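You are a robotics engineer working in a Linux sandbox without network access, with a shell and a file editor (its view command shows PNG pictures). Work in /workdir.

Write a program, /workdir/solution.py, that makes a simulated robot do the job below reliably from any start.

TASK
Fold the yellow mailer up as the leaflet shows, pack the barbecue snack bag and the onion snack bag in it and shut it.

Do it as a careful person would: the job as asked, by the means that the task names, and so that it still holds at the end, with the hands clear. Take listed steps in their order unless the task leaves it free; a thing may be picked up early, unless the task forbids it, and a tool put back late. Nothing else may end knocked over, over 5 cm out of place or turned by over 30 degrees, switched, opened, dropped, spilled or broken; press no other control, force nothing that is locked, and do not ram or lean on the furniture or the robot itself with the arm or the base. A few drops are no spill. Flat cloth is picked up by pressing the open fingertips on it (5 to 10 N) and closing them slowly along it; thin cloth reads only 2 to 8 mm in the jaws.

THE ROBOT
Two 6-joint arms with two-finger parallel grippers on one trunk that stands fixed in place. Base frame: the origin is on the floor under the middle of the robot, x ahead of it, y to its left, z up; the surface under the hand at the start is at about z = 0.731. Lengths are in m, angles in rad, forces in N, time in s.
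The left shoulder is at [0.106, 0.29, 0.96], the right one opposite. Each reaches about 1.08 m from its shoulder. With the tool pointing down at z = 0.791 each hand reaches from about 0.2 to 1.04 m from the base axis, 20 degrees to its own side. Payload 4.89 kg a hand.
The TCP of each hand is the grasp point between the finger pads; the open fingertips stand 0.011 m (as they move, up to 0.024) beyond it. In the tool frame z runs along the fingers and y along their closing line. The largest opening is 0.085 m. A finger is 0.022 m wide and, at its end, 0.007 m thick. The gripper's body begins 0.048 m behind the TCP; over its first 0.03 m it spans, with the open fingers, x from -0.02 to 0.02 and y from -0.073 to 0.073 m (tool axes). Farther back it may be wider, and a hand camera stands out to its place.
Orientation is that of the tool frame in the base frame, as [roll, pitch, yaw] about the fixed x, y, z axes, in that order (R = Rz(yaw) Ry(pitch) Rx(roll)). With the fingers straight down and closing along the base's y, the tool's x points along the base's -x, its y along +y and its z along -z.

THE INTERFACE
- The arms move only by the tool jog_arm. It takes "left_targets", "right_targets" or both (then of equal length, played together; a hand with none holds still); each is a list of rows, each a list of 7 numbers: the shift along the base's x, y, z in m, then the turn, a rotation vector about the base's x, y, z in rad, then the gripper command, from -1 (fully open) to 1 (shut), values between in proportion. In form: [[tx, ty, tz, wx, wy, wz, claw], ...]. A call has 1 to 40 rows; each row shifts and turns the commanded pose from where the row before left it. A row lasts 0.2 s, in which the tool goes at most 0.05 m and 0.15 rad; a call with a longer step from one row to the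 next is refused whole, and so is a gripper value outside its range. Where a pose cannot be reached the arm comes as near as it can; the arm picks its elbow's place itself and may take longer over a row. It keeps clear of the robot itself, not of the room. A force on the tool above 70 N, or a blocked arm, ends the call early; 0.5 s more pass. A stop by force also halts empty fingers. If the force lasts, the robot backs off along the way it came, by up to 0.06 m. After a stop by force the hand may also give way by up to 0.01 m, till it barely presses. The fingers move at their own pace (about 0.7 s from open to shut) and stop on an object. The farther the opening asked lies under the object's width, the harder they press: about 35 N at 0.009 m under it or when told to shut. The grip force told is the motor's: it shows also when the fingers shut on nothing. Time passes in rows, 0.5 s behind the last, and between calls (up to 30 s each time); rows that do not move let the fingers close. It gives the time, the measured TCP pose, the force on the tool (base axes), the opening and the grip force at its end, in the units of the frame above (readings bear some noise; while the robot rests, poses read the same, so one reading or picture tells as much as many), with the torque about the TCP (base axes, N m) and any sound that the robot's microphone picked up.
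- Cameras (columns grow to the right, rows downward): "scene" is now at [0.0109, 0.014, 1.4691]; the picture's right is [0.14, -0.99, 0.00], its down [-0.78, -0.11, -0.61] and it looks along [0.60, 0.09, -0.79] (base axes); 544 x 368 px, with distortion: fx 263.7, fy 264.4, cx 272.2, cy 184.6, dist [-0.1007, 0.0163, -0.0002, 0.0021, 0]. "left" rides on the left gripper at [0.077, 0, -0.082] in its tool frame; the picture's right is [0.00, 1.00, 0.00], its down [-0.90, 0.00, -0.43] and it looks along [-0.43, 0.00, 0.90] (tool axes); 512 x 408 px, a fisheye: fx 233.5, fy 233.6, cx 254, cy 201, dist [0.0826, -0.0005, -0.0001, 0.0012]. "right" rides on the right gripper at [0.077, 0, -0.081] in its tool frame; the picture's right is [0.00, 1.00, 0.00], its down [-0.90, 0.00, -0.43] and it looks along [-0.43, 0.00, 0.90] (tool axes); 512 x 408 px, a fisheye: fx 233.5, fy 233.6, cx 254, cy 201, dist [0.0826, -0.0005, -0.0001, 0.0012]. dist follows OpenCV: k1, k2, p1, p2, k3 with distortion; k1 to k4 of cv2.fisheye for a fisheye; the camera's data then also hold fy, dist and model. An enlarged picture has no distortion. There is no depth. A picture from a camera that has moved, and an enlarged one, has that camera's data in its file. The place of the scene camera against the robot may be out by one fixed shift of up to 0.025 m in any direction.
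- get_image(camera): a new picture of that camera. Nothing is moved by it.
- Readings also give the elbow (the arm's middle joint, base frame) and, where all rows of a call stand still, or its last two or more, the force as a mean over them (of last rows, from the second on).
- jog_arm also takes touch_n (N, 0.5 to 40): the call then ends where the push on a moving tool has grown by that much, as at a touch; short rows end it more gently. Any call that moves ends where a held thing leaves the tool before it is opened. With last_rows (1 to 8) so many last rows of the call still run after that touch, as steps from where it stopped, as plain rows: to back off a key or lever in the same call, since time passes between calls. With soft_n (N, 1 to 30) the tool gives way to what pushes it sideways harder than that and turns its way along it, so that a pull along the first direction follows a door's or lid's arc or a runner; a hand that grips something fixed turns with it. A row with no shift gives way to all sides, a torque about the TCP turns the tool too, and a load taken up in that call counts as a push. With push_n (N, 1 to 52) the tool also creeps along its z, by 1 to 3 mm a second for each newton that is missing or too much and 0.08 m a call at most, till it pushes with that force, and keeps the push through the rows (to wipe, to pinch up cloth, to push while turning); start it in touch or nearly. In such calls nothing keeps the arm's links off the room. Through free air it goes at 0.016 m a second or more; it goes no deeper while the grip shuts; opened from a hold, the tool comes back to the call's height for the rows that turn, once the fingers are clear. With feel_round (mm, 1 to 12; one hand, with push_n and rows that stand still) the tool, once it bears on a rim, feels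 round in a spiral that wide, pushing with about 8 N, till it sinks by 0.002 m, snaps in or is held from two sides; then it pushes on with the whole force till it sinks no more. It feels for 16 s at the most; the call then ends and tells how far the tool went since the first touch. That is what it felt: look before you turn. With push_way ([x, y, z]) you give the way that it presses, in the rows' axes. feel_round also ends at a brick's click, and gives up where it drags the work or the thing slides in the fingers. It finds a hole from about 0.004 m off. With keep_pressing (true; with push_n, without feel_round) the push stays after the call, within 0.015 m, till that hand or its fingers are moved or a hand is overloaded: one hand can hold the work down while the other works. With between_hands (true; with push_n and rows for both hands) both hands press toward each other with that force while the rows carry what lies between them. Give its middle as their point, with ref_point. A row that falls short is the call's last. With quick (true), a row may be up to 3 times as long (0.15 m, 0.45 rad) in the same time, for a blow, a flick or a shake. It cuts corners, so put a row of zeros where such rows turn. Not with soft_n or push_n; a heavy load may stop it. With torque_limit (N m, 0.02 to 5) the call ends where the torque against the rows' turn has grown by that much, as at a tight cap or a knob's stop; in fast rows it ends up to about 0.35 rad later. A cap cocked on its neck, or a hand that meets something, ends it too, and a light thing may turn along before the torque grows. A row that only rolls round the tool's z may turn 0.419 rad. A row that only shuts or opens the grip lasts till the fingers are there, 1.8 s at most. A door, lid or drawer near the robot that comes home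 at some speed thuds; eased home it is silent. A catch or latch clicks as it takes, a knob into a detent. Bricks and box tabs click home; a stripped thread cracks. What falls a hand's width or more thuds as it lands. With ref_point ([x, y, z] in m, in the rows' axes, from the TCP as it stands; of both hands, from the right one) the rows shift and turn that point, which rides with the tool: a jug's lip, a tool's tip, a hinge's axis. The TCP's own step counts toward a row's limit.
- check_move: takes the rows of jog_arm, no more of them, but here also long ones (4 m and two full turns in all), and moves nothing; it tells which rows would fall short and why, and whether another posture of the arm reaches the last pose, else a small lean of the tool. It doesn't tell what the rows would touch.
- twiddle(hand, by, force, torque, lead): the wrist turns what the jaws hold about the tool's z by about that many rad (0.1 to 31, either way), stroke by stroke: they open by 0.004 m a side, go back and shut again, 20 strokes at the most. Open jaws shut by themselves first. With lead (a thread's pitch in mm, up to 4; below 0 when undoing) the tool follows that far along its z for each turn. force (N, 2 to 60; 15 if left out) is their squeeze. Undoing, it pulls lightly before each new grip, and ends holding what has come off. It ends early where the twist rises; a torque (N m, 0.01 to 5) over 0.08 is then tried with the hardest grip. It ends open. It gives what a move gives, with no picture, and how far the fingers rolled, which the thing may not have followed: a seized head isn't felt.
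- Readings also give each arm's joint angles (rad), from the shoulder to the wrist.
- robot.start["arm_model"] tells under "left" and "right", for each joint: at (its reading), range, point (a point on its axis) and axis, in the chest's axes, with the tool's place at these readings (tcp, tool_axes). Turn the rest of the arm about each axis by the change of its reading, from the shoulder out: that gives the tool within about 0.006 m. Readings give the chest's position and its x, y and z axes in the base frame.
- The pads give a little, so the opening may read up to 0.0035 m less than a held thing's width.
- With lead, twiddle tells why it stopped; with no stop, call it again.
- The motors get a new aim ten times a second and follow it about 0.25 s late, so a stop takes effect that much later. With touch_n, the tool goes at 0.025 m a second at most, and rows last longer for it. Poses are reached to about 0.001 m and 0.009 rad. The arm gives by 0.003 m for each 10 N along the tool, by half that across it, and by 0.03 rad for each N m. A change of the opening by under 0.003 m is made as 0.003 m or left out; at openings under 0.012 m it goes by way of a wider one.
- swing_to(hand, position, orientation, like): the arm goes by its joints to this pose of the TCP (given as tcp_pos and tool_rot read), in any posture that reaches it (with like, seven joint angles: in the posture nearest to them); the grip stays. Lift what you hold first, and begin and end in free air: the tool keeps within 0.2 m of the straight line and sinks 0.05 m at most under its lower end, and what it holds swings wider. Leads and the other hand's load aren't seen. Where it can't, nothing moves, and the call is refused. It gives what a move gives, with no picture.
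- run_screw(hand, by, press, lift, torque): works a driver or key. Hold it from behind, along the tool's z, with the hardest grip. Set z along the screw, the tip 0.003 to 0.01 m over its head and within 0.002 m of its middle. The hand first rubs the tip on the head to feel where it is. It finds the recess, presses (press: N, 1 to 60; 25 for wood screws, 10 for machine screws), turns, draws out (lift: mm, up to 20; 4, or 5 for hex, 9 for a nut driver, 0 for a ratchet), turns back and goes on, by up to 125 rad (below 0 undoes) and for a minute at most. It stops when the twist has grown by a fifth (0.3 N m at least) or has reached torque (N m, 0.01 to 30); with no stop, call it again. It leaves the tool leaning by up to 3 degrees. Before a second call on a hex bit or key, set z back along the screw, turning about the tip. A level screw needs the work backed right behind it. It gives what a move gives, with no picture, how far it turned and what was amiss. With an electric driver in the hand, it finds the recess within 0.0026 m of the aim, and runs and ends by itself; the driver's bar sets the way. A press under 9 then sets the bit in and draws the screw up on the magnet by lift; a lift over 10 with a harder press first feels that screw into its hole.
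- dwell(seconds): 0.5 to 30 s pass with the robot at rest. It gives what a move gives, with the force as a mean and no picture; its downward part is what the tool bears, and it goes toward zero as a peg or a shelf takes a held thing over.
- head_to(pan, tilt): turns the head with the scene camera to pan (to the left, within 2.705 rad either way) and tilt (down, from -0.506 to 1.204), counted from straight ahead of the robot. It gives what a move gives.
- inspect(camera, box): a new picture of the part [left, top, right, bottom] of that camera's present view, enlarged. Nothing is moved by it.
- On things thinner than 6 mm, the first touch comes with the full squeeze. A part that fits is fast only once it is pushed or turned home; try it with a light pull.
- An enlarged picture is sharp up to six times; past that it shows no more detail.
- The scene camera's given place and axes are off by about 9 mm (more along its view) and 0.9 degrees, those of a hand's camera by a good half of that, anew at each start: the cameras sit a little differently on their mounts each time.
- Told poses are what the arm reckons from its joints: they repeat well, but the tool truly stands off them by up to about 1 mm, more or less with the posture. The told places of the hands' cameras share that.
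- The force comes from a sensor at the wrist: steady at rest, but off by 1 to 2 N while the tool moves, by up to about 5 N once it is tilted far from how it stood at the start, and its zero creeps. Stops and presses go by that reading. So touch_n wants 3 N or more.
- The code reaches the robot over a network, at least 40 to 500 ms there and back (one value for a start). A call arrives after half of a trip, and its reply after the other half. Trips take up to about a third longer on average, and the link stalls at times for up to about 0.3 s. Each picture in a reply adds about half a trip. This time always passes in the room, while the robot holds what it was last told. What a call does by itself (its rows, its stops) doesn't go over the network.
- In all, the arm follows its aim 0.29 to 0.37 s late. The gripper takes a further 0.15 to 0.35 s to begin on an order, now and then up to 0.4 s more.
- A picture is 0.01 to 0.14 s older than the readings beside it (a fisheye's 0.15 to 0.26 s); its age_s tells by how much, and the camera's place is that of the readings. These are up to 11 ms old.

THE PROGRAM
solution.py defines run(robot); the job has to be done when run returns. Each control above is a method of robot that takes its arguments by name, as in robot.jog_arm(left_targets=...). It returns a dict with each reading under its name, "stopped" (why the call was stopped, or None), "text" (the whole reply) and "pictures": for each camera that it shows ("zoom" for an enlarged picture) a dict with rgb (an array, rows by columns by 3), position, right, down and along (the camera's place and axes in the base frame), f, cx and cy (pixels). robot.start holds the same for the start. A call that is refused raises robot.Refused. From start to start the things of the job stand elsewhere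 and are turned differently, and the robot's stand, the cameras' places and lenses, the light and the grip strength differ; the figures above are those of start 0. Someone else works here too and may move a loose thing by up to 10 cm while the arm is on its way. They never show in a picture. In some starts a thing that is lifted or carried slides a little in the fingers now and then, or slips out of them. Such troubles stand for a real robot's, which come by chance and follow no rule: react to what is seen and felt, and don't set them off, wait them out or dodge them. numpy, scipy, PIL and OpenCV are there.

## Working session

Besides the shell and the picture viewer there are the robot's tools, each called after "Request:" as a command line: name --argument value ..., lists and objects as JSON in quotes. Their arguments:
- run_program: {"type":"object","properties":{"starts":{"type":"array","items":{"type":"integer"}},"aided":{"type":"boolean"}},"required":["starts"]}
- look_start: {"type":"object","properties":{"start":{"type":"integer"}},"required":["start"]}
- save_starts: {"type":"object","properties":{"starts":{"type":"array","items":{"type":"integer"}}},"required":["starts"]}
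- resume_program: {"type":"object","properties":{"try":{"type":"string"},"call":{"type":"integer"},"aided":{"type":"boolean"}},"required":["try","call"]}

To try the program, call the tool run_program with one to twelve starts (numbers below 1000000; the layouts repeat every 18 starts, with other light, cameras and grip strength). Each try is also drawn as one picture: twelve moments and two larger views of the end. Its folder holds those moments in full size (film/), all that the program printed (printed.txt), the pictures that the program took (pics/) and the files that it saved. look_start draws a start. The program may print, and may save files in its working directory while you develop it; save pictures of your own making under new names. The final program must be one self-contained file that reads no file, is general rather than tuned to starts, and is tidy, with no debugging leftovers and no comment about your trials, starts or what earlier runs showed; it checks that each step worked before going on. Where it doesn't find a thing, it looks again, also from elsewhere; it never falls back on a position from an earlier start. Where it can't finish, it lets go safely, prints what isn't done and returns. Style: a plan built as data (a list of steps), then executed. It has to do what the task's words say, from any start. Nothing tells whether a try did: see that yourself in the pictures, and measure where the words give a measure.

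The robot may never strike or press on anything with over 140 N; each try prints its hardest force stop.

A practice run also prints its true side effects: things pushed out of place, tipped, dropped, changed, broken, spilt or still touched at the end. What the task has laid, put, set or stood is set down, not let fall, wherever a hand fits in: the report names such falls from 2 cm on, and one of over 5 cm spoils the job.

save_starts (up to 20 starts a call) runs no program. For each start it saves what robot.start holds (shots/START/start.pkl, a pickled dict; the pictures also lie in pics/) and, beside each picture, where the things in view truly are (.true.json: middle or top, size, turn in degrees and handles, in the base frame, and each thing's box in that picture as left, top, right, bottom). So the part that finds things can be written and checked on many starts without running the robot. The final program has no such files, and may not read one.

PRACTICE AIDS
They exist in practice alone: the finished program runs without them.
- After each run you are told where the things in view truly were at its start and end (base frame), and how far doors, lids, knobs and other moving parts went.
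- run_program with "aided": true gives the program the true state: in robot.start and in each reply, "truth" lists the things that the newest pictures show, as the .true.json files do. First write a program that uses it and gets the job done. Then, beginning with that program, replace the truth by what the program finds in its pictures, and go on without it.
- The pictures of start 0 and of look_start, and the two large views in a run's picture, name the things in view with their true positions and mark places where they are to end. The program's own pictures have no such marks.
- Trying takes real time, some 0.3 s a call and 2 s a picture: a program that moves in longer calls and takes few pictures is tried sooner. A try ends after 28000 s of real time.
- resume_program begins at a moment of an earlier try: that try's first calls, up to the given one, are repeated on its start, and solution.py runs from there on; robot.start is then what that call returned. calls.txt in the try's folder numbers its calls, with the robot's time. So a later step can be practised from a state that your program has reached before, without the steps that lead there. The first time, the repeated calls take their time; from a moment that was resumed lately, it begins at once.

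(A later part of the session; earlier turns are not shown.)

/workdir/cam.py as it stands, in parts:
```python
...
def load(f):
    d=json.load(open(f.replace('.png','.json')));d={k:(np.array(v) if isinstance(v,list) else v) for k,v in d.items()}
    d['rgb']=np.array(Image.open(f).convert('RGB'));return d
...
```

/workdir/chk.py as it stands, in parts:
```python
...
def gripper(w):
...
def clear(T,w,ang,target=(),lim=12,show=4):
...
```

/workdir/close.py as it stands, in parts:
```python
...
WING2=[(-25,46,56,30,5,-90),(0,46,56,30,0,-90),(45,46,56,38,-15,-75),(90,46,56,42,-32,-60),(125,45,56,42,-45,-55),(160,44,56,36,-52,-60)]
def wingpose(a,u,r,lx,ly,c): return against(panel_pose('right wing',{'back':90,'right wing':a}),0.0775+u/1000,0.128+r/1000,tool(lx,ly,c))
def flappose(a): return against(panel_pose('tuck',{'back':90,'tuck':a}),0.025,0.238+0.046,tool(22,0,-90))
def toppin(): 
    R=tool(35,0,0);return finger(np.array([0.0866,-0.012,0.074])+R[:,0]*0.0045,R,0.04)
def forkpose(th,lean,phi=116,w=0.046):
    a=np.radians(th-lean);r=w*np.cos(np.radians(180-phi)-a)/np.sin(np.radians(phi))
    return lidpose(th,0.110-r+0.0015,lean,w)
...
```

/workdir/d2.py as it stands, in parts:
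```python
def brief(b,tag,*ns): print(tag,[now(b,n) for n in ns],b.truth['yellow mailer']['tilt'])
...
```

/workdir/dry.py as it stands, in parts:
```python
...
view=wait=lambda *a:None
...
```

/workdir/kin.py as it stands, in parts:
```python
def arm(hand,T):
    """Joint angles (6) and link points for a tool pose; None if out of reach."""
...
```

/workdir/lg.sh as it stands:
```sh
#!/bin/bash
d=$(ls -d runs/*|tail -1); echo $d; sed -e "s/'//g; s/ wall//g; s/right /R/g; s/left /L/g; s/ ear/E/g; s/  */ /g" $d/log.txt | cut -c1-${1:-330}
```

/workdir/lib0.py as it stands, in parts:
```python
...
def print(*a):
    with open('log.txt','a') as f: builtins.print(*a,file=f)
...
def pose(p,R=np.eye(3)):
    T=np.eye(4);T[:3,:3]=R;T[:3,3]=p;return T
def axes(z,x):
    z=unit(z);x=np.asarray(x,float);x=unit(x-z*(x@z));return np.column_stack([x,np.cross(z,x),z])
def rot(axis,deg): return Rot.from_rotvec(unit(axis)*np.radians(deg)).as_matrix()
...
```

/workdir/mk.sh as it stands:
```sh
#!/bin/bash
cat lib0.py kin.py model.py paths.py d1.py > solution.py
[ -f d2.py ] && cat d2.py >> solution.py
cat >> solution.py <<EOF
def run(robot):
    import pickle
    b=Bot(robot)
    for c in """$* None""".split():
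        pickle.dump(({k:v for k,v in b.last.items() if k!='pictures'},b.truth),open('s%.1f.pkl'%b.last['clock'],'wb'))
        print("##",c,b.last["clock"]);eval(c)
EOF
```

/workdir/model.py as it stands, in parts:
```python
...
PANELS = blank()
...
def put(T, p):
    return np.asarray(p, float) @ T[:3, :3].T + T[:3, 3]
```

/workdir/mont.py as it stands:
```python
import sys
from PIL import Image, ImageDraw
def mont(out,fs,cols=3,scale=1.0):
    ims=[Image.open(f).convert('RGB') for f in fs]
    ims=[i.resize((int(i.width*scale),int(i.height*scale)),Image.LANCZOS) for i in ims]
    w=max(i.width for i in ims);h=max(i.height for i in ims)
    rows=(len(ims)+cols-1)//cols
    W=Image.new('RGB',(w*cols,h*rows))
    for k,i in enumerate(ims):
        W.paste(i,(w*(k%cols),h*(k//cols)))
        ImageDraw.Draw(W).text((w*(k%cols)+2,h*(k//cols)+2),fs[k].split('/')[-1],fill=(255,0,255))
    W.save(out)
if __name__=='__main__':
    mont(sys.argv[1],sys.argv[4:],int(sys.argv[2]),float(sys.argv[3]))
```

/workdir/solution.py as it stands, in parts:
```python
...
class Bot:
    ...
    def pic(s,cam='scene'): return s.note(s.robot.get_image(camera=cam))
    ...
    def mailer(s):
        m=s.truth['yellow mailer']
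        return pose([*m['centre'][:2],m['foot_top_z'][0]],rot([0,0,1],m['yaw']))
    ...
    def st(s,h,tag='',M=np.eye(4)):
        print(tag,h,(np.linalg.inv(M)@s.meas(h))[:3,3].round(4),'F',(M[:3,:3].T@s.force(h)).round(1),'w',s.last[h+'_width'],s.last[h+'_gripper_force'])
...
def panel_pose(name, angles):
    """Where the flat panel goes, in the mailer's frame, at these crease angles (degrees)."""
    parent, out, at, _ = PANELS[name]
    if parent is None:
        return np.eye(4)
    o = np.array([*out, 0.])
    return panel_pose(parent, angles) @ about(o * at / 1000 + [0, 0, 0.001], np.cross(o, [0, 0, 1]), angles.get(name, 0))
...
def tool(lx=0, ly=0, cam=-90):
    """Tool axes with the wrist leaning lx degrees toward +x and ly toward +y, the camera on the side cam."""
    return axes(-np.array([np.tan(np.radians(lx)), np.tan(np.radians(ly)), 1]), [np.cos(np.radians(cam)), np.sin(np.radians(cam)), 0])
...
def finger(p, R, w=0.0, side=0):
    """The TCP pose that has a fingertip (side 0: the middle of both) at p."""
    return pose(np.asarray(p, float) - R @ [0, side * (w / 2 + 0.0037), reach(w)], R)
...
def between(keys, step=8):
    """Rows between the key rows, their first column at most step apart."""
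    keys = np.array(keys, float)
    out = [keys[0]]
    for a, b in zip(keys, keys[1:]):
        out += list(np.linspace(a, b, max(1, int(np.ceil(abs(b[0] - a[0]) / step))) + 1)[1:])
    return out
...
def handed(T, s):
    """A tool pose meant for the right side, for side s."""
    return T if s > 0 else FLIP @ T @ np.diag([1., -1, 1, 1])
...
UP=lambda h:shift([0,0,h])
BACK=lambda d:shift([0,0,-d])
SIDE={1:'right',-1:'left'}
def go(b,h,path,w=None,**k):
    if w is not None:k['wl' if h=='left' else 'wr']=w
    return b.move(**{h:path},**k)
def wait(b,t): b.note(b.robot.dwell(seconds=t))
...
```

```bash
cd /workdir && cat close.py && cat chk.py && cat kin.py && cat dry.py && tail -5 runs/038_start13/calls.txt && ls runs/038_start13
```

```text
WING1=[(-25,46,62,20,5,-90),(0,46,62,20,3,-90),(90,46,62,20,-12,-90),(153,44,62,15,-24,-90)]
WING2=[(-25,46,56,30,5,-90),(0,46,56,30,0,-90),(45,46,56,38,-15,-75),(90,46,56,42,-32,-60),(125,45,56,42,-45,-55),(160,44,56,36,-52,-60)]
def wingpose(a,u,r,lx,ly,c): return against(panel_pose('right wing',{'back':90,'right wing':a}),0.0775+u/1000,0.128+r/1000,tool(lx,ly,c))
def flappose(a): return against(panel_pose('tuck',{'back':90,'tuck':a}),0.025,0.238+0.046,tool(22,0,-90))
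def toppin(): 
    R=tool(35,0,0);return finger(np.array([0.0866,-0.012,0.074])+R[:,0]*0.0045,R,0.04)
def forkpose(th,lean,phi=116,w=0.046):
    a=np.radians(th-lean);r=w*np.cos(np.radians(180-phi)-a)/np.sin(np.radians(phi))
    return lidpose(th,0.110-r+0.0015,lean,w)
def lidpose(th,r,lean,w):
    R=tool(0,-lean,180);p=put(panel_pose('lid',{'back':90,'lid':th}),[-0.015,0.128+r,0])
    return finger(p-np.sign(R[1,1])*R[:,1]*w/2,R,w)
import builtins,cv2
for f in('lib0.py','kin.py','model.py','paths.py'): exec(open(f).read())
print=builtins.print
def grid(x,y,z,d=0.004):
    g=[np.linspace(a,b,max(2,int(abs(b-a)/d)+1)) for a,b in(x,y,z)]
    return np.stack(np.meshgrid(*g),-1).reshape(-1,3)
def bar(a,b,hx,r=0.006):
    a,b=np.array(a),np.array(b);c=np.linspace(a,b,int(np.linalg.norm(b-a)/0.004)+2)
    c=np.vstack([c+r*np.array([np.cos(t),np.sin(t)]) for t in np.arange(8)*np.pi/4])
    return np.vstack([np.c_[np.full(len(c),x),c] for x in np.linspace(-hx,hx,7)])
def gripper(w):
    dy=(w-0.0854)/2;dz=reach(w)-0.0105;q=0.8*(1-w/0.0854)
    A=(0.0682+dy,-0.04+dz);B=(0.0502+dy,-0.0335+dz);C=(0.0493+dy,-0.03+dz)
    D=(0.0306+0.0315*np.cos(q)+0.0041*np.sin(q),0.0549-0.1384+0.0315*np.sin(q)-0.0041*np.cos(q))
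    pad=grid((-.011,.011),(w/2,w/2+.0075),(-.027+dz,.0105+dz),0.0025)
    link=np.vstack([bar(A,B,.0135),bar(A,C,.0135),bar(A,D,.0135),bar(D,(0.0306,-0.0835),.0135),bar((0.0132,-0.0775),B,.0195)])
    m=lambda p:np.vstack([p,p*[1,-1,1]])
    t=np.arange(40)*np.pi/20
    body=np.vstack([grid((-.03,.03),(-.04,.04),(-.075,-.0634))]+[np.c_[.04*np.cos(t),.043*np.sin(t),t*0+z] for z in np.arange(-0.075,-0.2,-0.006)])
    cam=grid((.035,.1),(-.018,.018),(-.112,-.076),0.006)
    block=grid((-.058,-.03),(-.02,.02),(-.118,-.078),0.005)
    return {'block':block,'pad':m(pad),'link':m(link),'body':body,'cam':cam}
def polydist(q,poly):
    a=poly;b=np.roll(poly,-1,0);d=b-a
    v=q[:,None,:2]-a;t=np.clip((v*d).sum(-1)/((d*d).sum(-1)+1e-12),0,1)
    e=np.linalg.norm(v-t[...,None]*d,axis=-1).min(1)
    y=q[:,1:2];cr=((a[:,1]>y)!=(b[:,1]>y))&(q[:,:1]<a[:,0]+(y-a[:,1])*d[:,0]/(d[:,1]+1e-15))
    e[cr.sum(1)%2==1]=0
    return np.hypot(e,q[:,2]-0.001)-0.001
def clear(T,w,ang,target=(),lim=12,show=4):
    out=[]
    for part,p in gripper(w).items():
        P=put(T,p);out.append((P[:,2].min()*1000,part,'table'))
        for n in PANELS:
            q=put(np.linalg.inv(panel_pose(n,ang)),P);q=q[abs(q[:,2])<0.02]
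            if len(q) and not(part=='pad' and n in target): out.append((polydist(q,PANELS[n][3]).min()*1000,part,n))
    return ', '.join('%s/%s %.0f'%(b,c,a) for a,b,c in sorted(out)[:show] if a<lim)
def arm(hand,T):
    """Joint angles (6) and link points for a tool pose; None if out of reach."""
    S=np.array([1,-1,1.]) if hand=='left' else np.ones(3)
    p,x,z=T[:3,3]*S,T[:3,0]*S,T[:3,2]*S
    B=np.array([0.06,-0.42,0.96]);up=np.array([0,0,1.])
    W=p-0.242*z;r=W-B
    h=np.arctan2(r[1],r[0])-np.arcsin(min(1,0.134/np.hypot(r[0],r[1])))
    e=np.array([np.cos(h),np.sin(h),0]);n=np.array([-e[1],e[0],0])
    q5=np.arccos(np.clip(z@n,-1,1));phi=np.arctan2(-z@e,-z[2])
    u=np.cos(phi)*e-np.sin(phi)*up
    V=W-0.1*u;a,c=(V-B)@e,(V-B)[2];D=np.hypot(a,c)
    q3=np.arccos(np.clip((D*D-0.425**2-0.392**2)/(2*0.425*0.392),-1,1))
    q1=np.arctan2(a,c)-np.arctan2(0.392*np.sin(q3),0.425+0.392*np.cos(q3))
    q6=np.arctan2(np.cross(-u,x)@z,-u@x)
    E=B+0.425*(np.sin(q1)*e+np.cos(q1)*up)
    pts=np.array([B+0.138*n,E+0.138*n,E+0.007*n,V-0.127*n,V,W,p-0.1*z,p])*S
    return np.array([h,q1,q3,q1+q3-phi,q5,q6]),pts,D
import sys,pickle,os,builtins,traceback
src=open('solution.py').read();last,truth=pickle.load(open(sys.argv[1],'rb'))
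c=open('chk.py').read();src+=c[c.index('def grid'):]
from scipy.spatial import cKDTree
import functools
os.makedirs('/tmp/dry',exist_ok=True);os.chdir('/tmp/dry');exec(src)
LO=np.array([-2.97,-1.66,0.2,-1.15,0.25,-3.0]);HI=np.array([2.97,1.95,2.75,4.76,2.9,3.0])
@functools.lru_cache(None)
def cloud(w): return np.vstack(list(gripper(w).values()))[::3]
def links(h,T):
    p=arm(h,T)[1];return np.vstack([np.linspace(p[i],p[i+1],8) for i in(2,3,4)])
class Fake:
    def __init__(s):
        s.start=dict(last,truth=list(truth.values()));s.r=dict(s.start)
        s.T={h:pose(last[h+'_tcp_pos'],Rot.from_euler('xyz',last[h+'_tool_rot']).as_matrix()) for h in HANDS}
    def jog_arm(s,left_targets=None,right_targets=None,**k):
        for h,rows in zip(HANDS,(left_targets,right_targets)):
            bad=None
            for q in rows or []:
                T=s.T[h]=pose(s.T[h][:3,3]+q[:3],Rot.from_rotvec(q[3:6]).as_matrix()@s.T[h][:3,:3])
                j,pts,D=arm(h,T)
                if (j<LO).any() or (j>HI).any(): bad=(j.round(2),round(D,3))
                w=round((1-q[6])*0.0425,3);s.r[h+'_width']=w;P=put(T,cloud(w));Q=put(np.linalg.inv(E),P)
                d=np.maximum(Q[:,2],-Q[:,1]).min()
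                if d<-0.0085 or (d<0.003 and np.linalg.norm(q[:3])>0.018 and q[2]<=0): bad=('table',round(d,4))
                L=put(np.linalg.inv(E),links(h,T))
                if np.hypot(np.maximum(L[:,2],0),np.minimum(L[:,1],0)).min()<0.075: bad='arm-table'
                H=truth.get('wooden bag holder')
                if H and ((np.linalg.norm(P[:,:2]-H['centre'][:2],axis=1)<0.08)&(Q[:,2]<0.055)).any(): bad='holder'
                o=HANDS[1-HANDS.index(h)]
                if not(left_targets and right_targets):
                    if np.linalg.norm(T[:3,3]-s.T[o][:3,3])<0.3:
                        d=cKDTree(P).query(put(s.T[o],cloud(round(s.r[o+'_width'],3)))[::3],distance_upper_bound=0.02)[0].min()
                        if d<0.012: bad=('hands',round(d,4))
                    d=cKDTree(links(h,T)).query(links(o,s.T[o]))[0].min()
                    if d<0.125: bad=('arms',round(d,3))
                s.r[h+'_tcp_pos']=T[:3,3];s.r[h+'_tool_rot']=Rot.from_matrix(T[:3,:3]).as_euler('xyz')
            if bad: builtins.print([(f.name,f.lineno) for f in traceback.extract_stack()[3:-2]],h,bad)
        s.r.update(text='clock',stopped=None);return dict(s.r)
view=wait=lambda *a:None
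Bot.pic=Bot.zoom=lambda *a:None
c0=carry
def carry(b,h,G,goal):
    c0(b,h,G,goal);m=truth['yellow mailer'];m['centre']=goal[:3,3];m['yaw']=np.degrees(np.arctan2(goal[1,0],goal[0,0]))
run(Fake());builtins.print('dry run done')
175 365.6 s inspect
176 369.4 s jog_arm
177 369.4 s get_image
178 369.6 s inspect
179 372.0 s jog_arm
calls.txt
film
film.png
log.txt
pics
printed.txt
s319.7.pkl
s344.5.pkl
s369.4.pkl
s372.0.pkl
solution.py
```

View /workdir/runs/038_start13/film.png

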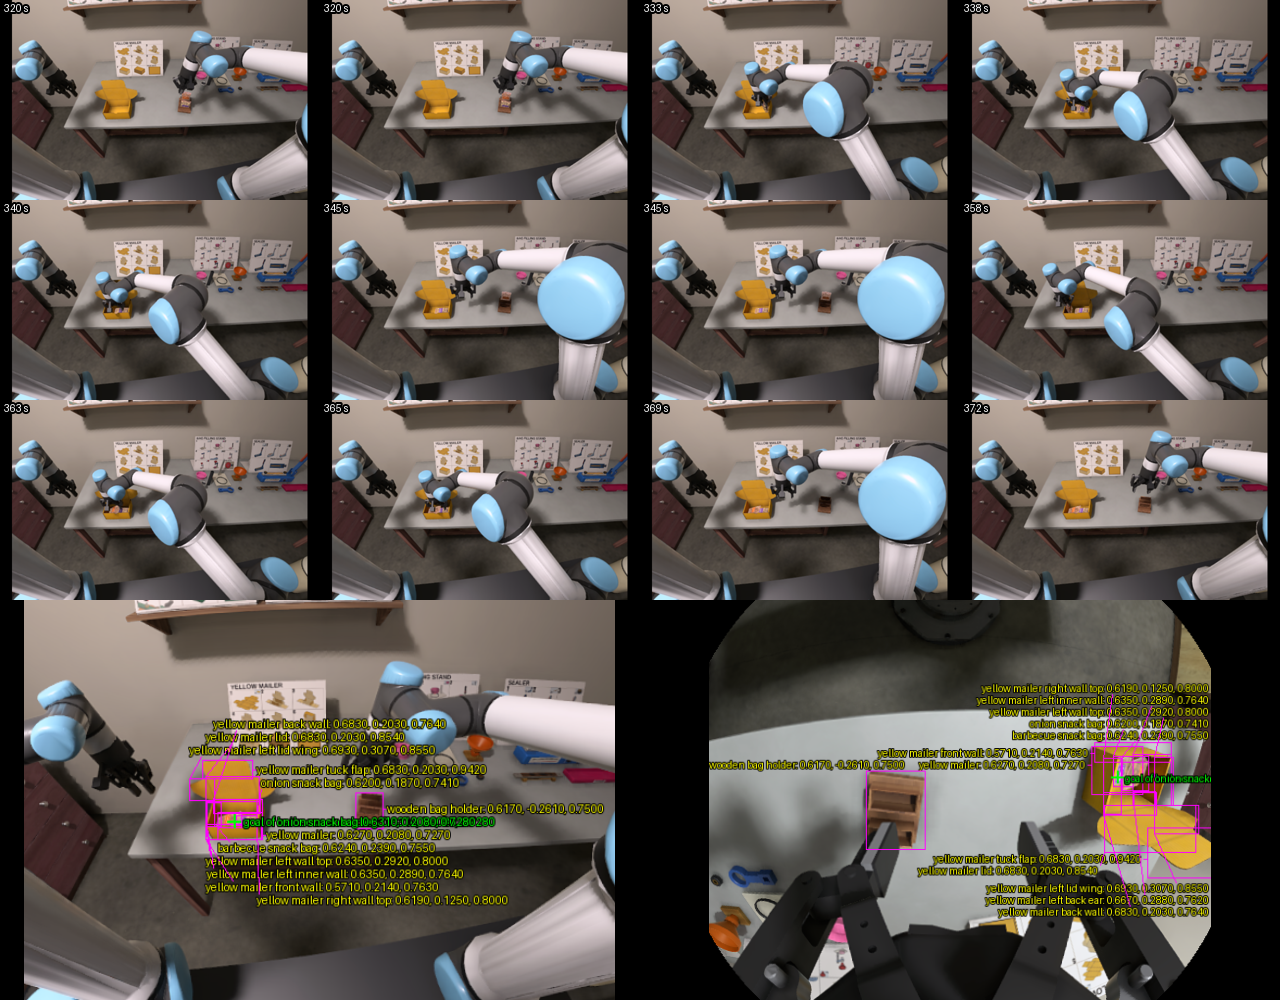

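```bash
cd /workdir && ls pics | head -50; ./lg.sh | tail -8; python3 -c "
import pickle
l,t=pickle.load(open('runs/038_start13/s372.0.pkl','rb'))
for k,v in t.items(): print(k,v)
" | cut -c1-420
```

```text
all0.png
all1.png
bagz.png
m.png
r.png
swept {centre: [0.624, 0.239, 0.754], yaw: -6.0, tilt: 70, foot_top_z: [0.726, 0.783]} 0.0703 0.1 0.04 0.0
 R[ 0.0096 -0.0077 0.0596] F [0.3 0. 0.1] w 0.0703 0.1
view t=365.4 [0.627, 0.208, 0.727] -96.0 0 {front: 89.3, back: 89.1, Rinner: 90.2, Rtop: 89.2, Router: 89.6, RfrontE: 89.5, Linner: 90.2, lid: 1.4, Ltop: 89.3, Louter: 89.6, LfrontE: 89.5, LbackE: 89.5}
view t=369.4 [0.627, 0.208, 0.727] -96.0 0 {Rtop: 89.2, RfrontE: 89.5, Router: 89.6, Rinner: 90.2, lid: 1.4, Ltop: 89.3, front: 89.3, LfrontE: 89.5, Louter: 89.6}
L{centre: [0.624, 0.239, 0.755], yaw: -6.0, tilt: 70, foot_top_z: [0.726, 0.784]} 0.0703 0.0 0.04 0.1
[array([ 0.022, -0.005, 0.015]), array([-0.031, -0.006, 0.029])]
## park(b,"right") 369.4
## None 372.0
yellow mailer {'name': 'yellow mailer', 'centre': [0.627, 0.208, 0.727], 'size': [0.171, 0.112, 0.002], 'yaw': -96.0, 'tilt': 0, 'foot_top_z': [0.726, 0.728]}
barbecue snack bag {'name': 'barbecue snack bag', 'centre': [0.624, 0.239, 0.755], 'size': [0.064, 0.026, 0.098], 'yaw': -6.0, 'tilt': 70, 'foot_top_z': [0.726, 0.784]}
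inside {'name': 'yellow mailer inside', 'top': [0.631, 0.208, 0.728], 'size': [0.132, 0.086], 'yaw': -96.0}
onion snack bag {'name': 'onion snack bag', 'centre': [0.62, 0.187, 0.741], 'size': [0.064, 0.026, 0.098], 'yaw': -6.0, 'tilt': 90, 'foot_top_z': [0.728, 0.754]}
left lid wing {'name': 'yellow mailer left lid wing', 'centre': [0.693, 0.307, 0.855], 'handles': [[0.696, 0.336, 0.865]], 'moves': 'turns', 'axis': [-0.01, 0.0, 1.0], 'pivot': [0.691, 0.28, 0.854], 'now': 0.3, 'shut_open': [90.0, 0.0]}
left wall top {'name': 'yellow mailer left wall top', 'centre': [0.635, 0.292, 0.8], 'moves': 'turns', 'axis': [1.0, -0.1, 0.0], 'pivot': [0.635, 0.294, 0.8], 'now': 89.3, 'shut_open': [90.0, 0.0]}
tuck flap {'name': 'yellow mailer tuck flap', 'centre': [0.683, 0.203, 0.942], 'handles': [[0.682, 0.203, 0.967]], 'moves': 'turns', 'axis': [-0.1, -1.0, 0.0], 'pivot': [0.683, 0.203, 0.909], 'now': -0.2, 'shut_open': [90.0, 0.0]}
left front ear {'name': 'yellow mailer left front ear', 'centre': [0.604, 0.294, 0.762], 'handles': [[0.623, 0.293, 0.759]], 'moves': 'turns', 'axis': [0.01, 0.0, -1.0], 'pivot': [0.579, 0.297, 0.764], 'now': 89.5, 'shut_open': [90.0, 0.0]}
left outer wall {'name': 'yellow mailer left outer wall', 'centre': [0.635, 0.294, 0.764], 'moves': 'turns', 'axis': [1.0, -0.1, 0.0], 'pivot': [0.635, 0.294, 0.727], 'now': 89.6, 'shut_open': [90.0, 0.0]}
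left inner wall {'name': 'yellow mailer left inner wall', 'centre': [0.635, 0.289, 0.764], 'handles': [[0.635, 0.288, 0.736]], 'moves': 'turns', 'axis': [1.0, -0.1, 0.0], 'pivot': [0.635, 0.289, 0.8], 'now': 90.2, 'shut_open': [90.0, 0.0]}
lid {'name': 'yellow mailer lid', 'centre': [0.683, 0.203, 0.854], 'moves': 'turns', 'axis': [-0.1, -1.0, 0.0], 'pivot': [0.684, 0.203, 0.799], 'now': 1.4, 'shut_open': [90.0, 0.0]}
left back ear {'name': 'yellow mailer left back ear', 'centre': [0.667, 0.288, 0.762], 'handles': [[0.648, 0.29, 0.759]], 'moves': 'turns', 'axis': [0.01, 0.0, 1.0], 'pivot': [0.691, 0.286, 0.764], 'now': 89.5, 'shut_open': [90.0, 0.0]}
wooden bag holder {'name': 'wooden bag holder', 'centre': [0.617, -0.261, 0.75], 'size': [0.09, 0.124, 0.048], 'yaw': 71.0, 'tilt': 0, 'foot_top_z': [0.726, 0.774]}
front wall {'name': 'yellow mailer front wall', 'centre': [0.571, 0.214, 0.763], 'moves': 'turns', 'axis': [0.1, 1.0, 0.0], 'pivot': [0.571, 0.214, 0.727], 'now': 89.3, 'shut_open': [90.0, 0.0]}
back wall {'name': 'yellow mailer back wall', 'centre': [0.683, 0.203, 0.764], 'moves': 'turns', 'axis': [-0.1, -1.0, 0.0], 'pivot': [0.683, 0.203, 0.727], 'now': 89.2, 'shut_open': [90.0, 0.0]}
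right wall top {'name': 'yellow mailer right wall top', 'centre': [0.619, 0.125, 0.8], 'moves': 'turns', 'axis': [-1.0, 0.1, 0.0], 'pivot': [0.619, 0.122, 0.8], 'now': 89.2, 'shut_open': [90.0, 0.0]}
bag spout {'name': 'bag spout', 'centre': [0.771, -0.448, 0.759], 'size': [0.048, 0.048, 0.066], 'yaw': -96.0, 'tilt': 0, 'foot_top_z': [0.726, 0.792]}
right inner wall {'name': 'yellow mailer right inner wall', 'centre': [0.619, 0.128, 0.764], 'handles': [[0.619, 0.128, 0.736]], 'moves': 'turns', 'axis': [-1.0, 0.1, 0.0], 'pivot': [0.619, 0.127, 0.8], 'now': 90.2, 'shut_open': [90.0, 0.0]}
right outer wall {'name': 'yellow mailer right outer wall', 'centre': [0.619, 0.123, 0.764], 'moves': 'turns', 'axis': [-1.0, 0.1, 0.0], 'pivot': [0.619, 0.123, 0.727], 'now': 89.6, 'shut_open': [90.0, 0.0]}
right front ear {'name': 'yellow mailer right front ear', 'centre': [0.588, 0.128, 0.762], 'handles': [[0.607, 0.126, 0.759]], 'moves': 'turns', 'axis': [-0.01, 0.0, 1.0], 'pivot': [0.563, 0.131, 0.764], 'now': 89.5, 'shut_open': [90.0, 0.0]}
right lid wing {'name': 'yellow mailer right lid wing', 'centre': [0.673, 0.098, 0.855], 'handles': [[0.67, 0.07, 0.865]], 'moves': 'turns', 'axis': [0.01, 0.0, -1.0], 'pivot': [0.676, 0.126, 0.854], 'now': 0.5, 'shut_open': [90.0, 0.0]}
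spacer sleeve {'name': 'spacer sleeve', 'centre': [0.818, -0.523, 0.794], 'size': [0.027, 0.027, 0.135], 'yaw': -96.0, 'tilt': 0, 'foot_top_z': [0.726, 0.861]}
```

```bash
cd /workdir && ls runs | tr '\n' ' '; ls runs/002*/pics runs/001*/pics 2>/dev/null | head -30; ls runs/038_start13/pics | tr '\n' ' '
```

```text
002_start4 003_start17 004_start17 005_start17 006_start17 007_start17 008_start17 009_start17 010_start17 011_start13 012_start13 013_start13 014_start13 015_start13 016_start13 017_start13 018_start13 019_start13 020_start13 021_start13 022_start13 023_start13 024_start13 025_start13 026_start13 027_start13 028_start13 029_start31 029_start49 030_start31 031_start13 032_start13 033_start13 034_start13 035_start13 036_start13 037_start13 038_start13 runs/002_start4/pics:
000_left.json
000_left.png
000_right.json
000_right.png
000_scene.json
000_scene.png
001_zoom.json
001_zoom.png
002_zoom.json
002_zoom.png
003_zoom.json
003_zoom.png
004_zoom.json
004_zoom.png
005_zoom.json
005_zoom.png
006_zoom.json
006_zoom.png
007_zoom.json
007_zoom.png
008_zoom.json
008_zoom.png
009_zoom.json
009_zoom.png
010_zoom.json
010_zoom.png
011_zoom.json
011_zoom.png
181_zoom.json 181_zoom.png 182_scene.json 182_scene.png 188_scene.json 188_scene.png 189_zoom.json 189_zoom.png 192_scene.json 192_scene.png 193_zoom.json 193_zoom.png 195_scene.json 195_scene.png 196_zoom.json 196_zoom.png 198_scene.json 198_scene.png 199_zoom.json 199_zoom.png 200_scene.json 200_scene.png 206_scene.json 206_scene.png 207_zoom.json 207_zoom.png 210_scene.json 210_scene.png 211_zoom.json 211_zoom.png 213_scene.json 213_scene.png 214_zoom.json 214_zoom.png 216_scene.json 216_scene.png 217_zoom.json 217_zoom.png 
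```

```bash
cd /workdir && python3 mont.py pics/m.png 4 0.5 runs/002_start4/pics/0*_zoom.png
```

```text
(no output)
```

View /workdir/pics/m.png

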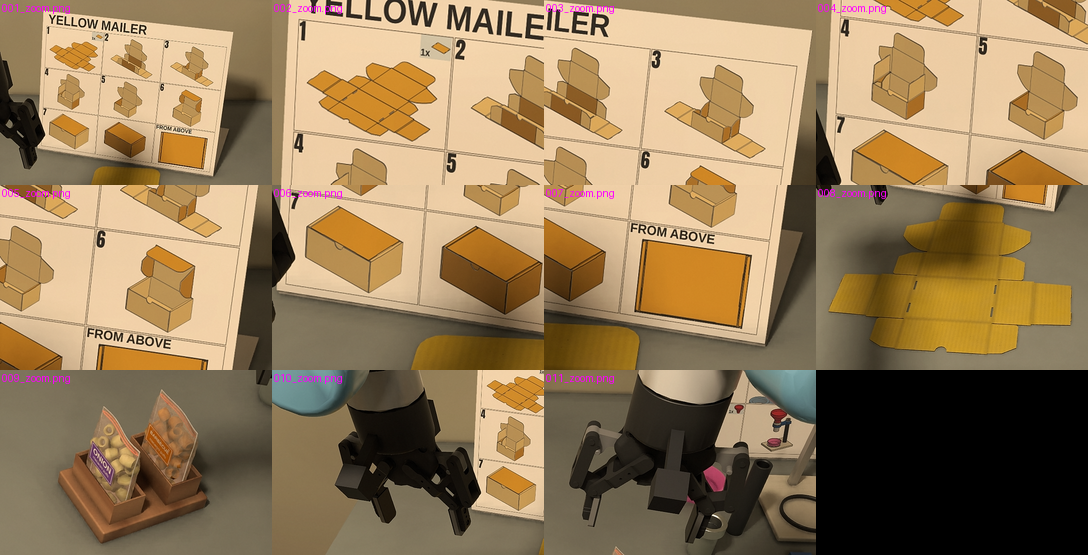

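View /workdir/runs/038_start13/pics/217_zoom.png

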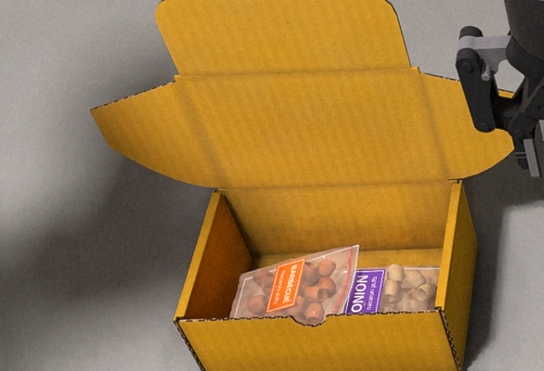

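```bash
cd /workdir && cat g4.py | head -60; cat > d3.py <<'EOF'
def lidside(a,z=0.135): return panel_pose('lid',{'back':0,'lid':0})@finger([-0.058,0.056,z],tool(-50,0,180))
LN=['left wing','right wing','tuck','lid']
def sidehold(b,s):
    o=SIDE[-s];M=b.M=b.mailer();W=lambda T:M@handed(T,s)
    go(b,o,[W(finger([-0.2,0.02,0.24],tool(-45,0,180))),W(lidside(0))@BACK(0.14)],0.05)
    go(b,o,W(lidside(0)));go(b,o,b.cmd[o],0,hold=3);b.st(o,'lid held',M)
def wing(b,s,keys):
    h=SIDE[s];M=b.M;W=lambda T:M@handed(T,s)
    ks=between(keys,12);path=[W(wingpose(*k)) for k in ks]
    go(b,h,[path[0]@BACK(0.1),path[0]],0)
    go(b,h,path,v=0.1);wait(b,5);b.pic();brief(b,'wing',*LN);b.st(h,'',M)
    ret=[W(wingpose(*k)) for k in ks[::-1] if k[0]>65]
    go(b,h,ret+[ret[-1]@BACK(0.1)]);view(b);brief(b,'rest',*LN)
def flap(b,top=118):
    M=b.M;h='right'
    path=[M@flappose(a) for a in np.linspace(-20,top,14)]
    go(b,h,[M@finger([0.1,0.02,0.29],tool(22,0,-90)),path[0]@BACK(0.06),path[0]],0)
    go(b,h,path,v=0.1);wait(b,5);b.pic();brief(b,'flap',*LN);b.st(h,'',M)
    ret=[M@flappose(a) for a in np.linspace(top,55,6)]
    go(b,h,ret+[ret[-1]@BACK(0.04)]);view(b);brief(b,'rest',*LN)
def pintop(b):
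    M=b.M;h='right';T=M@toppin()
    go(b,h,[M@finger([0.17,-0.02,0.25],tool(25,0,-45)),T@BACK(0.08),UP(0.008)@T],0.04)
    go(b,h,UP(-0.005)@T,v=0.03);b.st(h,'pin',M)
    go(b,'left',b.cmd['left'],0.04,hold=3);go(b,'left',b.cmd['left']@BACK(0.14));view(b)
def shut(b):
    M=b.mailer();h='left';w=0.046
    P=lambda th:M@forkpose(th,0.27*th)
    go(b,h,[M@finger([-0.17,0,0.29],tool(-10,0,-150)),UP(0.1)@P(0)],w);go(b,h,P(0),v=0.06);view(b);brief(b,0,*LN);b.st(h,'',M)
    for a,c in((0,20),(20,35),(35,50),(50,62)):
        go(b,h,[P(t) for t in np.linspace(a,c,5)],v=0.05);view(b,0.15);brief(b,c,*LN);b.st(h,'',M)
EOF
sed -i 's#^\[ -f d2.py \] && cat d2.py >> solution.py#cat d2.py close.py d3.py >> solution.py#' mk.sh
./mk.sh 'sidehold(b,1) wing(b,1,WING1) flap(b) pintop(b) wing(b,-1,WING2) shut(b)'; python3 dry.py runs/038_start13/s372.0.pkl
```

```text
exec(open('chk.py').read());exec(open('close.py').read())
ang={n:90 for n in PANELS if n not in('lid','tuck','left wing','right wing')}
n='right wing'
for K,t in((WING1,0),(WING2,69)):
  for k in between(K,23): print(k.round(0),clear(wingpose(*k),0,dict(ang,**{n:min(150,k[0]),'tuck':t}),(n,)))
ang[n]=89
for a in range(-15,125,22): print(a,clear(flappose(a),0,dict(ang,tuck=max(0,a)),('tuck',)))
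ang['left wing']=89
for th in(0,20,40,62,90):
    A=dict(ang,lid=th,tuck=116 if th<90 else 90)
    print(th,'pin',clear(toppin(),0.04,A,('right top','right outer','right inner','right front ear','right back ear')))
    print(th,'fork',clear(forkpose(th,th*0.27),0.046,A))
dry run done
```

Request:
resume_program --try "038_start13" --call 179 --aided true

```text
start 13: the program crashed; ended at 429 s after 25 calls; force stops 0; side effects: order right dust is still touched; order right side is still touched; order right roll is still touched; order lid is still touched; order left dust is still touched; picture: runs/039_start13/film.png
truly, at the start (base frame, m): yellow mailer middle [0.649, 0.031, 0.727], turned -105.0 degrees; barbecue snack bag middle [0.675, -0.269, 0.793], turned 85.0 degrees; yellow mailer inside top [0.653, 0.03, 0.728], turned -105.0 degrees; onion snack bag middle [0.609, -0.263, 0.793], turned 85.0 degrees; bag spout middle [0.771, -0.448, 0.759], turned -96.0 degrees; yellow mailer left front ear middle [0.589, 0.158, 0.727], turned to -0.0 degrees (shut 90.0, open 0.0); yellow mailer front wall middle [0.561, 0.054, 0.727], turned to 0.0 degrees (shut 90.0, open 0.0); wooden bag holder middle [0.642, -0.266, 0.75], turned 85.0 degrees; spacer sleeve middle [0.818, -0.523, 0.794], turned -96.0 degrees; yellow mailer left outer wall middle [0.68, 0.149, 0.727], turned to -0.0 degrees (shut 90.0, open 0.0); yellow mailer left wall top middle [0.689, 0.186, 0.727], turned to 0.0 degrees (shut 90.0, open 0.0); yellow mailer left inner wall middle [0.699, 0.222, 0.727], turned to 0.0 degrees (shut 90.0, open 0.0); yellow mailer right front ear middle [0.535, -0.051, 0.727], turned to -0.0 degrees (shut 90.0, open 0.0); yellow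 mailer left back ear middle [0.764, 0.113, 0.727], turned to 0.0 degrees (shut 90.0, open 0.0); yellow mailer right inner wall middle [0.599, -0.161, 0.727], turned to 0.0 degrees (shut 90.0, open 0.0); yellow mailer back wall middle [0.738, 0.008, 0.727], turned to -0.0 degrees (shut 90.0, open 0.0)
truly, at the end (base frame, m): yellow mailer middle [0.637, 0.197, 0.739], turned -91.0 degrees; barbecue snack bag middle [0.626, 0.225, 0.768], turned 0.0 degrees; yellow mailer inside top [0.641, 0.197, 0.74], turned -91.0 degrees; onion snack bag middle [0.636, 0.166, 0.749], turned 0.0 degrees; yellow mailer right lid wing middle [0.631, 0.116, 0.812], turned to 104.0 degrees (shut 90.0, open 0.0); yellow mailer right wall top middle [0.635, 0.106, 0.799], turned to 89.2 degrees (shut 90.0, open 0.0); yellow mailer left lid wing middle [0.648, 0.287, 0.855], turned to 6.2 degrees (shut 90.0, open 0.0); yellow mailer left wall top middle [0.639, 0.271, 0.822], turned to 97.3 degrees (shut 90.0, open 0.0); yellow mailer right front ear middle [0.604, 0.111, 0.762], turned to 91.1 degrees (shut 90.0, open 0.0); yellow mailer right outer wall middle [0.636, 0.108, 0.763], turned to 90.4 degrees (shut 90.0, open 0.0); yellow mailer right inner wall middle [0.636, 0.113, 0.764], turned to 90.2 degrees (shut 90.0, open 0.0); yellow mailer lid middle [0.648, 0.183, 0.843], turned to 52.9 degrees (shut 90.0, open 0.0); yellow mailer left outer wall middle [0.639, 0.278, 0.787], turned to 89.6 degrees (shut 90.0, open 0.0); yellow mailer left inner wall middle [0.639, 0.273, 0.786], turned to 82.1 degrees (shut 90.0, open 0.0); yellow mailer tuck flap middle [0.575, 0.182, 0.858], turned to 66.7 degrees (shut 90.0, open 0.0); yellow mailer front wall middle [0.581, 0.194, 0.774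], turned to 89.4 degrees (shut 90.0, open 0.0)
truly, parts that move: yellow mailer left front ear turns from 90 (shut) to 0 (open) degrees: -0 at the start, -0 to -0 on the way, -0 at the end; yellow mailer front wall turns from 90 (shut) to 0 (open) degrees: 0 at the start, 0 to 89.4 on the way, 89.4 at the end; yellow mailer left outer wall turns from 90 (shut) to 0 (open) degrees: -0 at the start, -0 to 89.6 on the way, 89.6 at the end; yellow mailer left wall top turns from 90 (shut) to 0 (open) degrees: 0 at the start, 0 to 97.3 on the way, 97.3 at the end; yellow mailer left inner wall turns from 90 (shut) to 0 (open) degrees: 0 at the start, 0 to 90.2 on the way, 82.1 at the end; yellow mailer right front ear turns from 90 (shut) to 0 (open) degrees: -0 at the start, -0 to 91.1 on the way, 91.1 at the end; yellow mailer left back ear turns from 90 (shut) to 0 (open) degrees: 0 at the start, 0 to 89.5 on the way, 89.5 at the end; yellow mailer right inner wall turns from 90 (shut) to 0 (open) degrees: 0 at the start, 0 to 90.2 on the way, 90.2 at the end
Traceback (most recent call last):
  File "solution.py", line 433, in run
    print("##",c,b.last["clock"]);eval(c)
                                  ~~~~^^^
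  File "<string>", line 1, in <module>
  File "solution.py", line 407, in wing
    go(b,h,path,v=0.1);wait(b,5);b.pic();brief(b,'wing',*LN);b.st(h,'',M)
    ~~^^^^^^^^^^^^^^^^
  File "solution.py", line 174, in go
    return b.move(**{h:path},**k)
           ~~~~~~^^^^^^^^^^^^^^^^
  File "solution.py", line 59, in move
    if 'its limit' in r['text'] or max(np.linalg.norm(s.force(h)) for h in HANDS)>30: s.ang('force');raise RuntimeError('force')
                                                                                                     ^^^^^^^^^^^^^^^^^^^^^^^^^^^
RuntimeError: force
```

```bash
cd /workdir && ./lg.sh; python3 mont.py pics/m.png 3 0.7 runs/039_start13/pics/*_zoom.png runs/039_start13/film/*1[01]*.png; ls runs/039_start13/film
```

```text
runs/039_start13
## sidehold(b,1) 372.1
lid held L[-0.0756 0.0556 0.1501] F [-0.4 -0.3 -1. ] w 0.002 14.9
## wing(b,1,WING1) 379.6
wing [0.4, 151.5, -0.2, 0.7] 0
 R[0.0501 0.0154 0.1564] F [ 1.1 -1. -0.7] w 0.0 17.2
view t=395.8 [0.627, 0.207, 0.728] -95.0 0 {lid: 0.8, Ltop: 89.3, LbackE: 89.5, Linner: 90.2, Louter: 89.6, back: 89.6, Rlid wing: 88.7, front: 89.4, Rtop: 89.2, Rinner: 90.2}
rest [0.2, 88.7, -0.2, 0.8] 0
## flap(b) 395.8
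flap [0.3, 88.7, 115.0, 1.1] 0
 R[0.0345 0.0111 0.1918] F [0.5 0.2 1.9] w 0.0 17.0
view t=409.6 [0.627, 0.207, 0.728] -95.0 0 {lid: 0.7, tuck flap: 67.5, Ltop: 89.3, LbackE: 89.5, Linner: 90.2, Louter: 89.6, back: 89.6, Rlid wing: 88.7, front: 89.4, Rtop: 89.2, Rinner: 90.2}
rest [0.1, 88.7, 67.5, 0.7] 0
## pintop(b) 409.6
pin R[ 0.1029 -0.012 0.0897] F [ 1. -0.9 10.2] w 0.0403 1.2
view t=419.6 [0.627, 0.207, 0.727] -95.0 0 {Rtop: 89.2, Router: 90.2, Rinner: 90.2, RfrontE: 89.7, Rlid wing: 88.6, front: 89.4, lid: 0.6, back: 89.8, tuck flap: 67.5, Ltop: 89.3, Linner: 90.2}
## wing(b,-1,WING2) 419.6
force t=428.7 [0.637, 0.197, 0.739] -91.0 8 {Rlid wing: 104.0, Rtop: 89.2, Llid wing: 6.2, Ltop: 97.3, RfrontE: 91.1, Router: 90.4, Rinner: 90.2, lid: 52.9, Louter: 89.6, Linner: 82.1, LbackE: 89.5, tuck flap: 66.7}
00_320s.png
01_338s.png
02_358s.png
03_358s.png
04_377s.png
05_393s.png
06_396s.png
07_407s.png
08_410s.png
09_410s.png
10_420s.png
11_429s.png
```

View /workdir/pics/m.png

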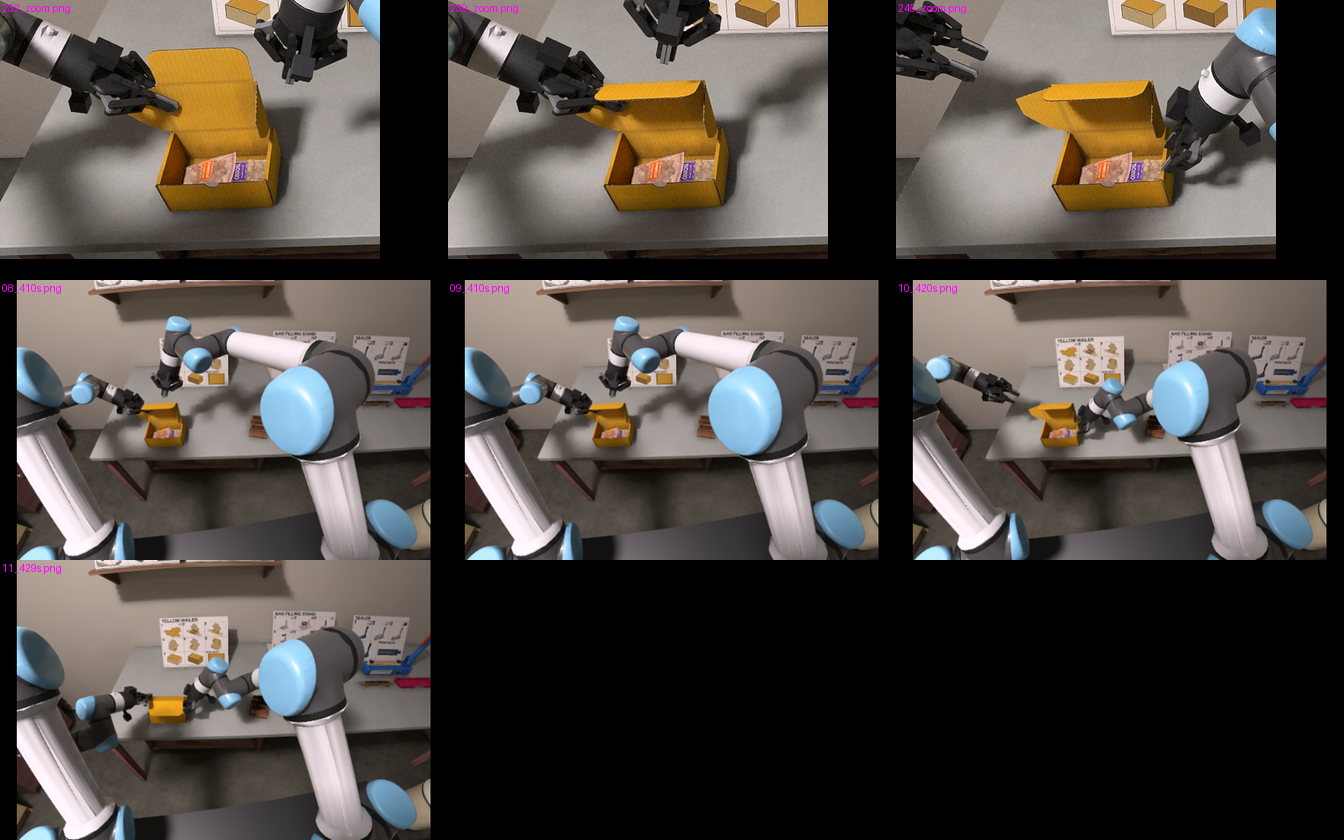

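```bash
cd /workdir && cat >> close.py <<'EOF'
def flapgrip(a,beta=45,u=0.03,v=0.272,c=1):
    P=panel_pose('tuck',{'back':90,'tuck':a});s,k=np.sin(np.radians(beta)),np.cos(np.radians(beta))
    return P@finger([u,v,0.001],axes([-s,-k,0],[c*k,-c*s,0]))
EOF
cat > g5.py <<'EOF'
exec(open('chk.py').read());exec(open('close.py').read())
from scipy.spatial import cKDTree
ang={n:90 for n in PANELS if n not in('lid','tuck','left wing','right wing')}
ang.update({'right wing':89,'tuck':67})
cl=lambda w:np.vstack(list(gripper(w).values()))
for beta in (30,45,60):
  for c in(1,-1):
    T=flapgrip(67,beta,c=c);print(beta,c,clear(T,0.035,ang,('tuck',)),min(cKDTree(put(T,cl(0))).query(put(handed(wingpose(*k),-1),cl(0)))[0].min() for k in WING2).round(3))
    for x,y,yaw in((0.627,0.207,-95),(0.5,0.3,-85),(0.72,0.25,-108),(0.5,0.1,-100)):
        M=pose([x,y,0.726],rot([0,0,1],yaw));print('   ',arm('right',M@T)[0].round(2),arm('left',M@handed(wingpose(*WING2[-1]),-1))[0].round(2))
EOF
python3 g5.py; grep -n "409.6" runs/039_start13/calls.txt
```

```text
30 1  0.06
    [ 0.7   0.87  1.64  3.73  1.78 -1.28] [-0.2   0.59  2.3   3.69  0.94 -0.54]
    [ 0.89  0.87  1.65  3.73  1.8  -1.28] [-0.57  0.51  2.76  3.95  0.8  -0.73]
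    [ 0.74  1.05  1.23  3.46  2.03 -1.18] [-0.28  0.67  1.96  3.22  0.74 -0.86]
    [ 0.75  0.68  2.12  4.01  1.91 -1.24] [ 0.04  0.56  2.52  3.94  1.05 -0.42]
30 -1  0.058
    [0.7  0.87 1.64 3.73 1.78 1.86] [-0.2   0.59  2.3   3.69  0.94 -0.54]
    [0.89 0.87 1.65 3.73 1.8  1.86] [-0.57  0.51  2.76  3.95  0.8  -0.73]
    [0.74 1.05 1.23 3.46 2.03 1.96] [-0.28  0.67  1.96  3.22  0.74 -0.86]
    [0.75 0.68 2.12 4.01 1.91 1.91] [ 0.04  0.56  2.52  3.94  1.05 -0.42]
45 1 link/right wing 12 0.062
    [ 0.58  0.88  1.69  3.86  1.42 -1.32] [-0.2   0.59  2.3   3.69  0.94 -0.54]
    [ 0.77  0.88  1.7   3.87  1.43 -1.32] [-0.57  0.51  2.76  3.95  0.8  -0.73]
    [ 0.65  1.03  1.34  3.65  1.7  -1.24] [-0.28  0.67  1.96  3.22  0.74 -0.86]
    [ 0.59  0.71  2.19  4.2   1.51 -1.3 ] [ 0.04  0.56  2.52  3.94  1.05 -0.42]
45 -1 link/right wing 12 0.062
    [0.58 0.88 1.69 3.86 1.42 1.82] [-0.2   0.59  2.3   3.69  0.94 -0.54]
    [0.77 0.88 1.7  3.87 1.43 1.82] [-0.57  0.51  2.76  3.95  0.8  -0.73]
    [0.65 1.03 1.34 3.65 1.7  1.9 ] [-0.28  0.67  1.96  3.22  0.74 -0.86]
    [0.59 0.71 2.19 4.2  1.51 1.84] [ 0.04  0.56  2.52  3.94  1.05 -0.42]
60 1 link/right wing 1 0.063
    [ 0.47  0.94  1.66  3.94  1.06 -1.33] [-0.2   0.59  2.3   3.69  0.94 -0.54]
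    [ 0.66  0.93  1.67  3.95  1.07 -1.33] [-0.57  0.51  2.76  3.95  0.8  -0.73]
    [ 0.55  1.06  1.36  3.78  1.35 -1.26] [-0.28  0.67  1.96  3.22  0.74 -0.86]
    [ 0.42  0.78  2.19  4.32  1.09 -1.32] [ 0.04  0.56  2.52  3.94  1.05 -0.42]
60 -1 link/right wing 1 0.063
    [0.47 0.94 1.66 3.94 1.06 1.81] [-0.2   0.59  2.3   3.69  0.94 -0.54]
    [0.66 0.93 1.67 3.95 1.07 1.81] [-0.57  0.51  2.76  3.95  0.8  -0.73]
    [0.55 1.06 1.36 3.78 1.35 1.88] [-0.28  0.67  1.96  3.22  0.74 -0.86]
    [0.42 0.78 2.19 4.32 1.09 1.82] [ 0.04  0.56  2.52  3.94  1.05 -0.42]
194:194 409.6 s jog_arm
195:195 409.6 s get_image
```

```bash
cd /workdir && cat >> d3.py <<'EOF'
def holdflap(b):
    b.pic();M=b.M=b.mailer();h='right';T=M@flapgrip(67,40)
    go(b,h,[M@finger([0.12,-0.04,0.27],tool(40,-30,-45)),T@BACK(0.08)],0.035)
    go(b,h,T,v=0.1);go(b,h,T,0,hold=3);b.st(h,'flap held',M)
    go(b,'left',b.cmd['left'],0.04,hold=3);go(b,'left',b.cmd['left']@BACK(0.14));view(b)
def pintop(b):
    M=b.M;h='right';T=M@toppin();go(b,h,b.cmd[h],0.03,hold=3)
    go(b,h,[b.cmd[h]@BACK(0.1),M@finger([0.17,-0.05,0.2],tool(35,-10,0)),T@BACK(0.08),UP(0.008)@T],0.04)
    go(b,h,UP(-0.005)@T,v=0.03);b.st(h,'pin',M)
EOF
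./mk.sh 'holdflap(b) wing(b,-1,WING2) pintop(b) shut(b)'; python3 dry.py runs/039_start13/s409.6.pkl
```

```text
dry run done
```

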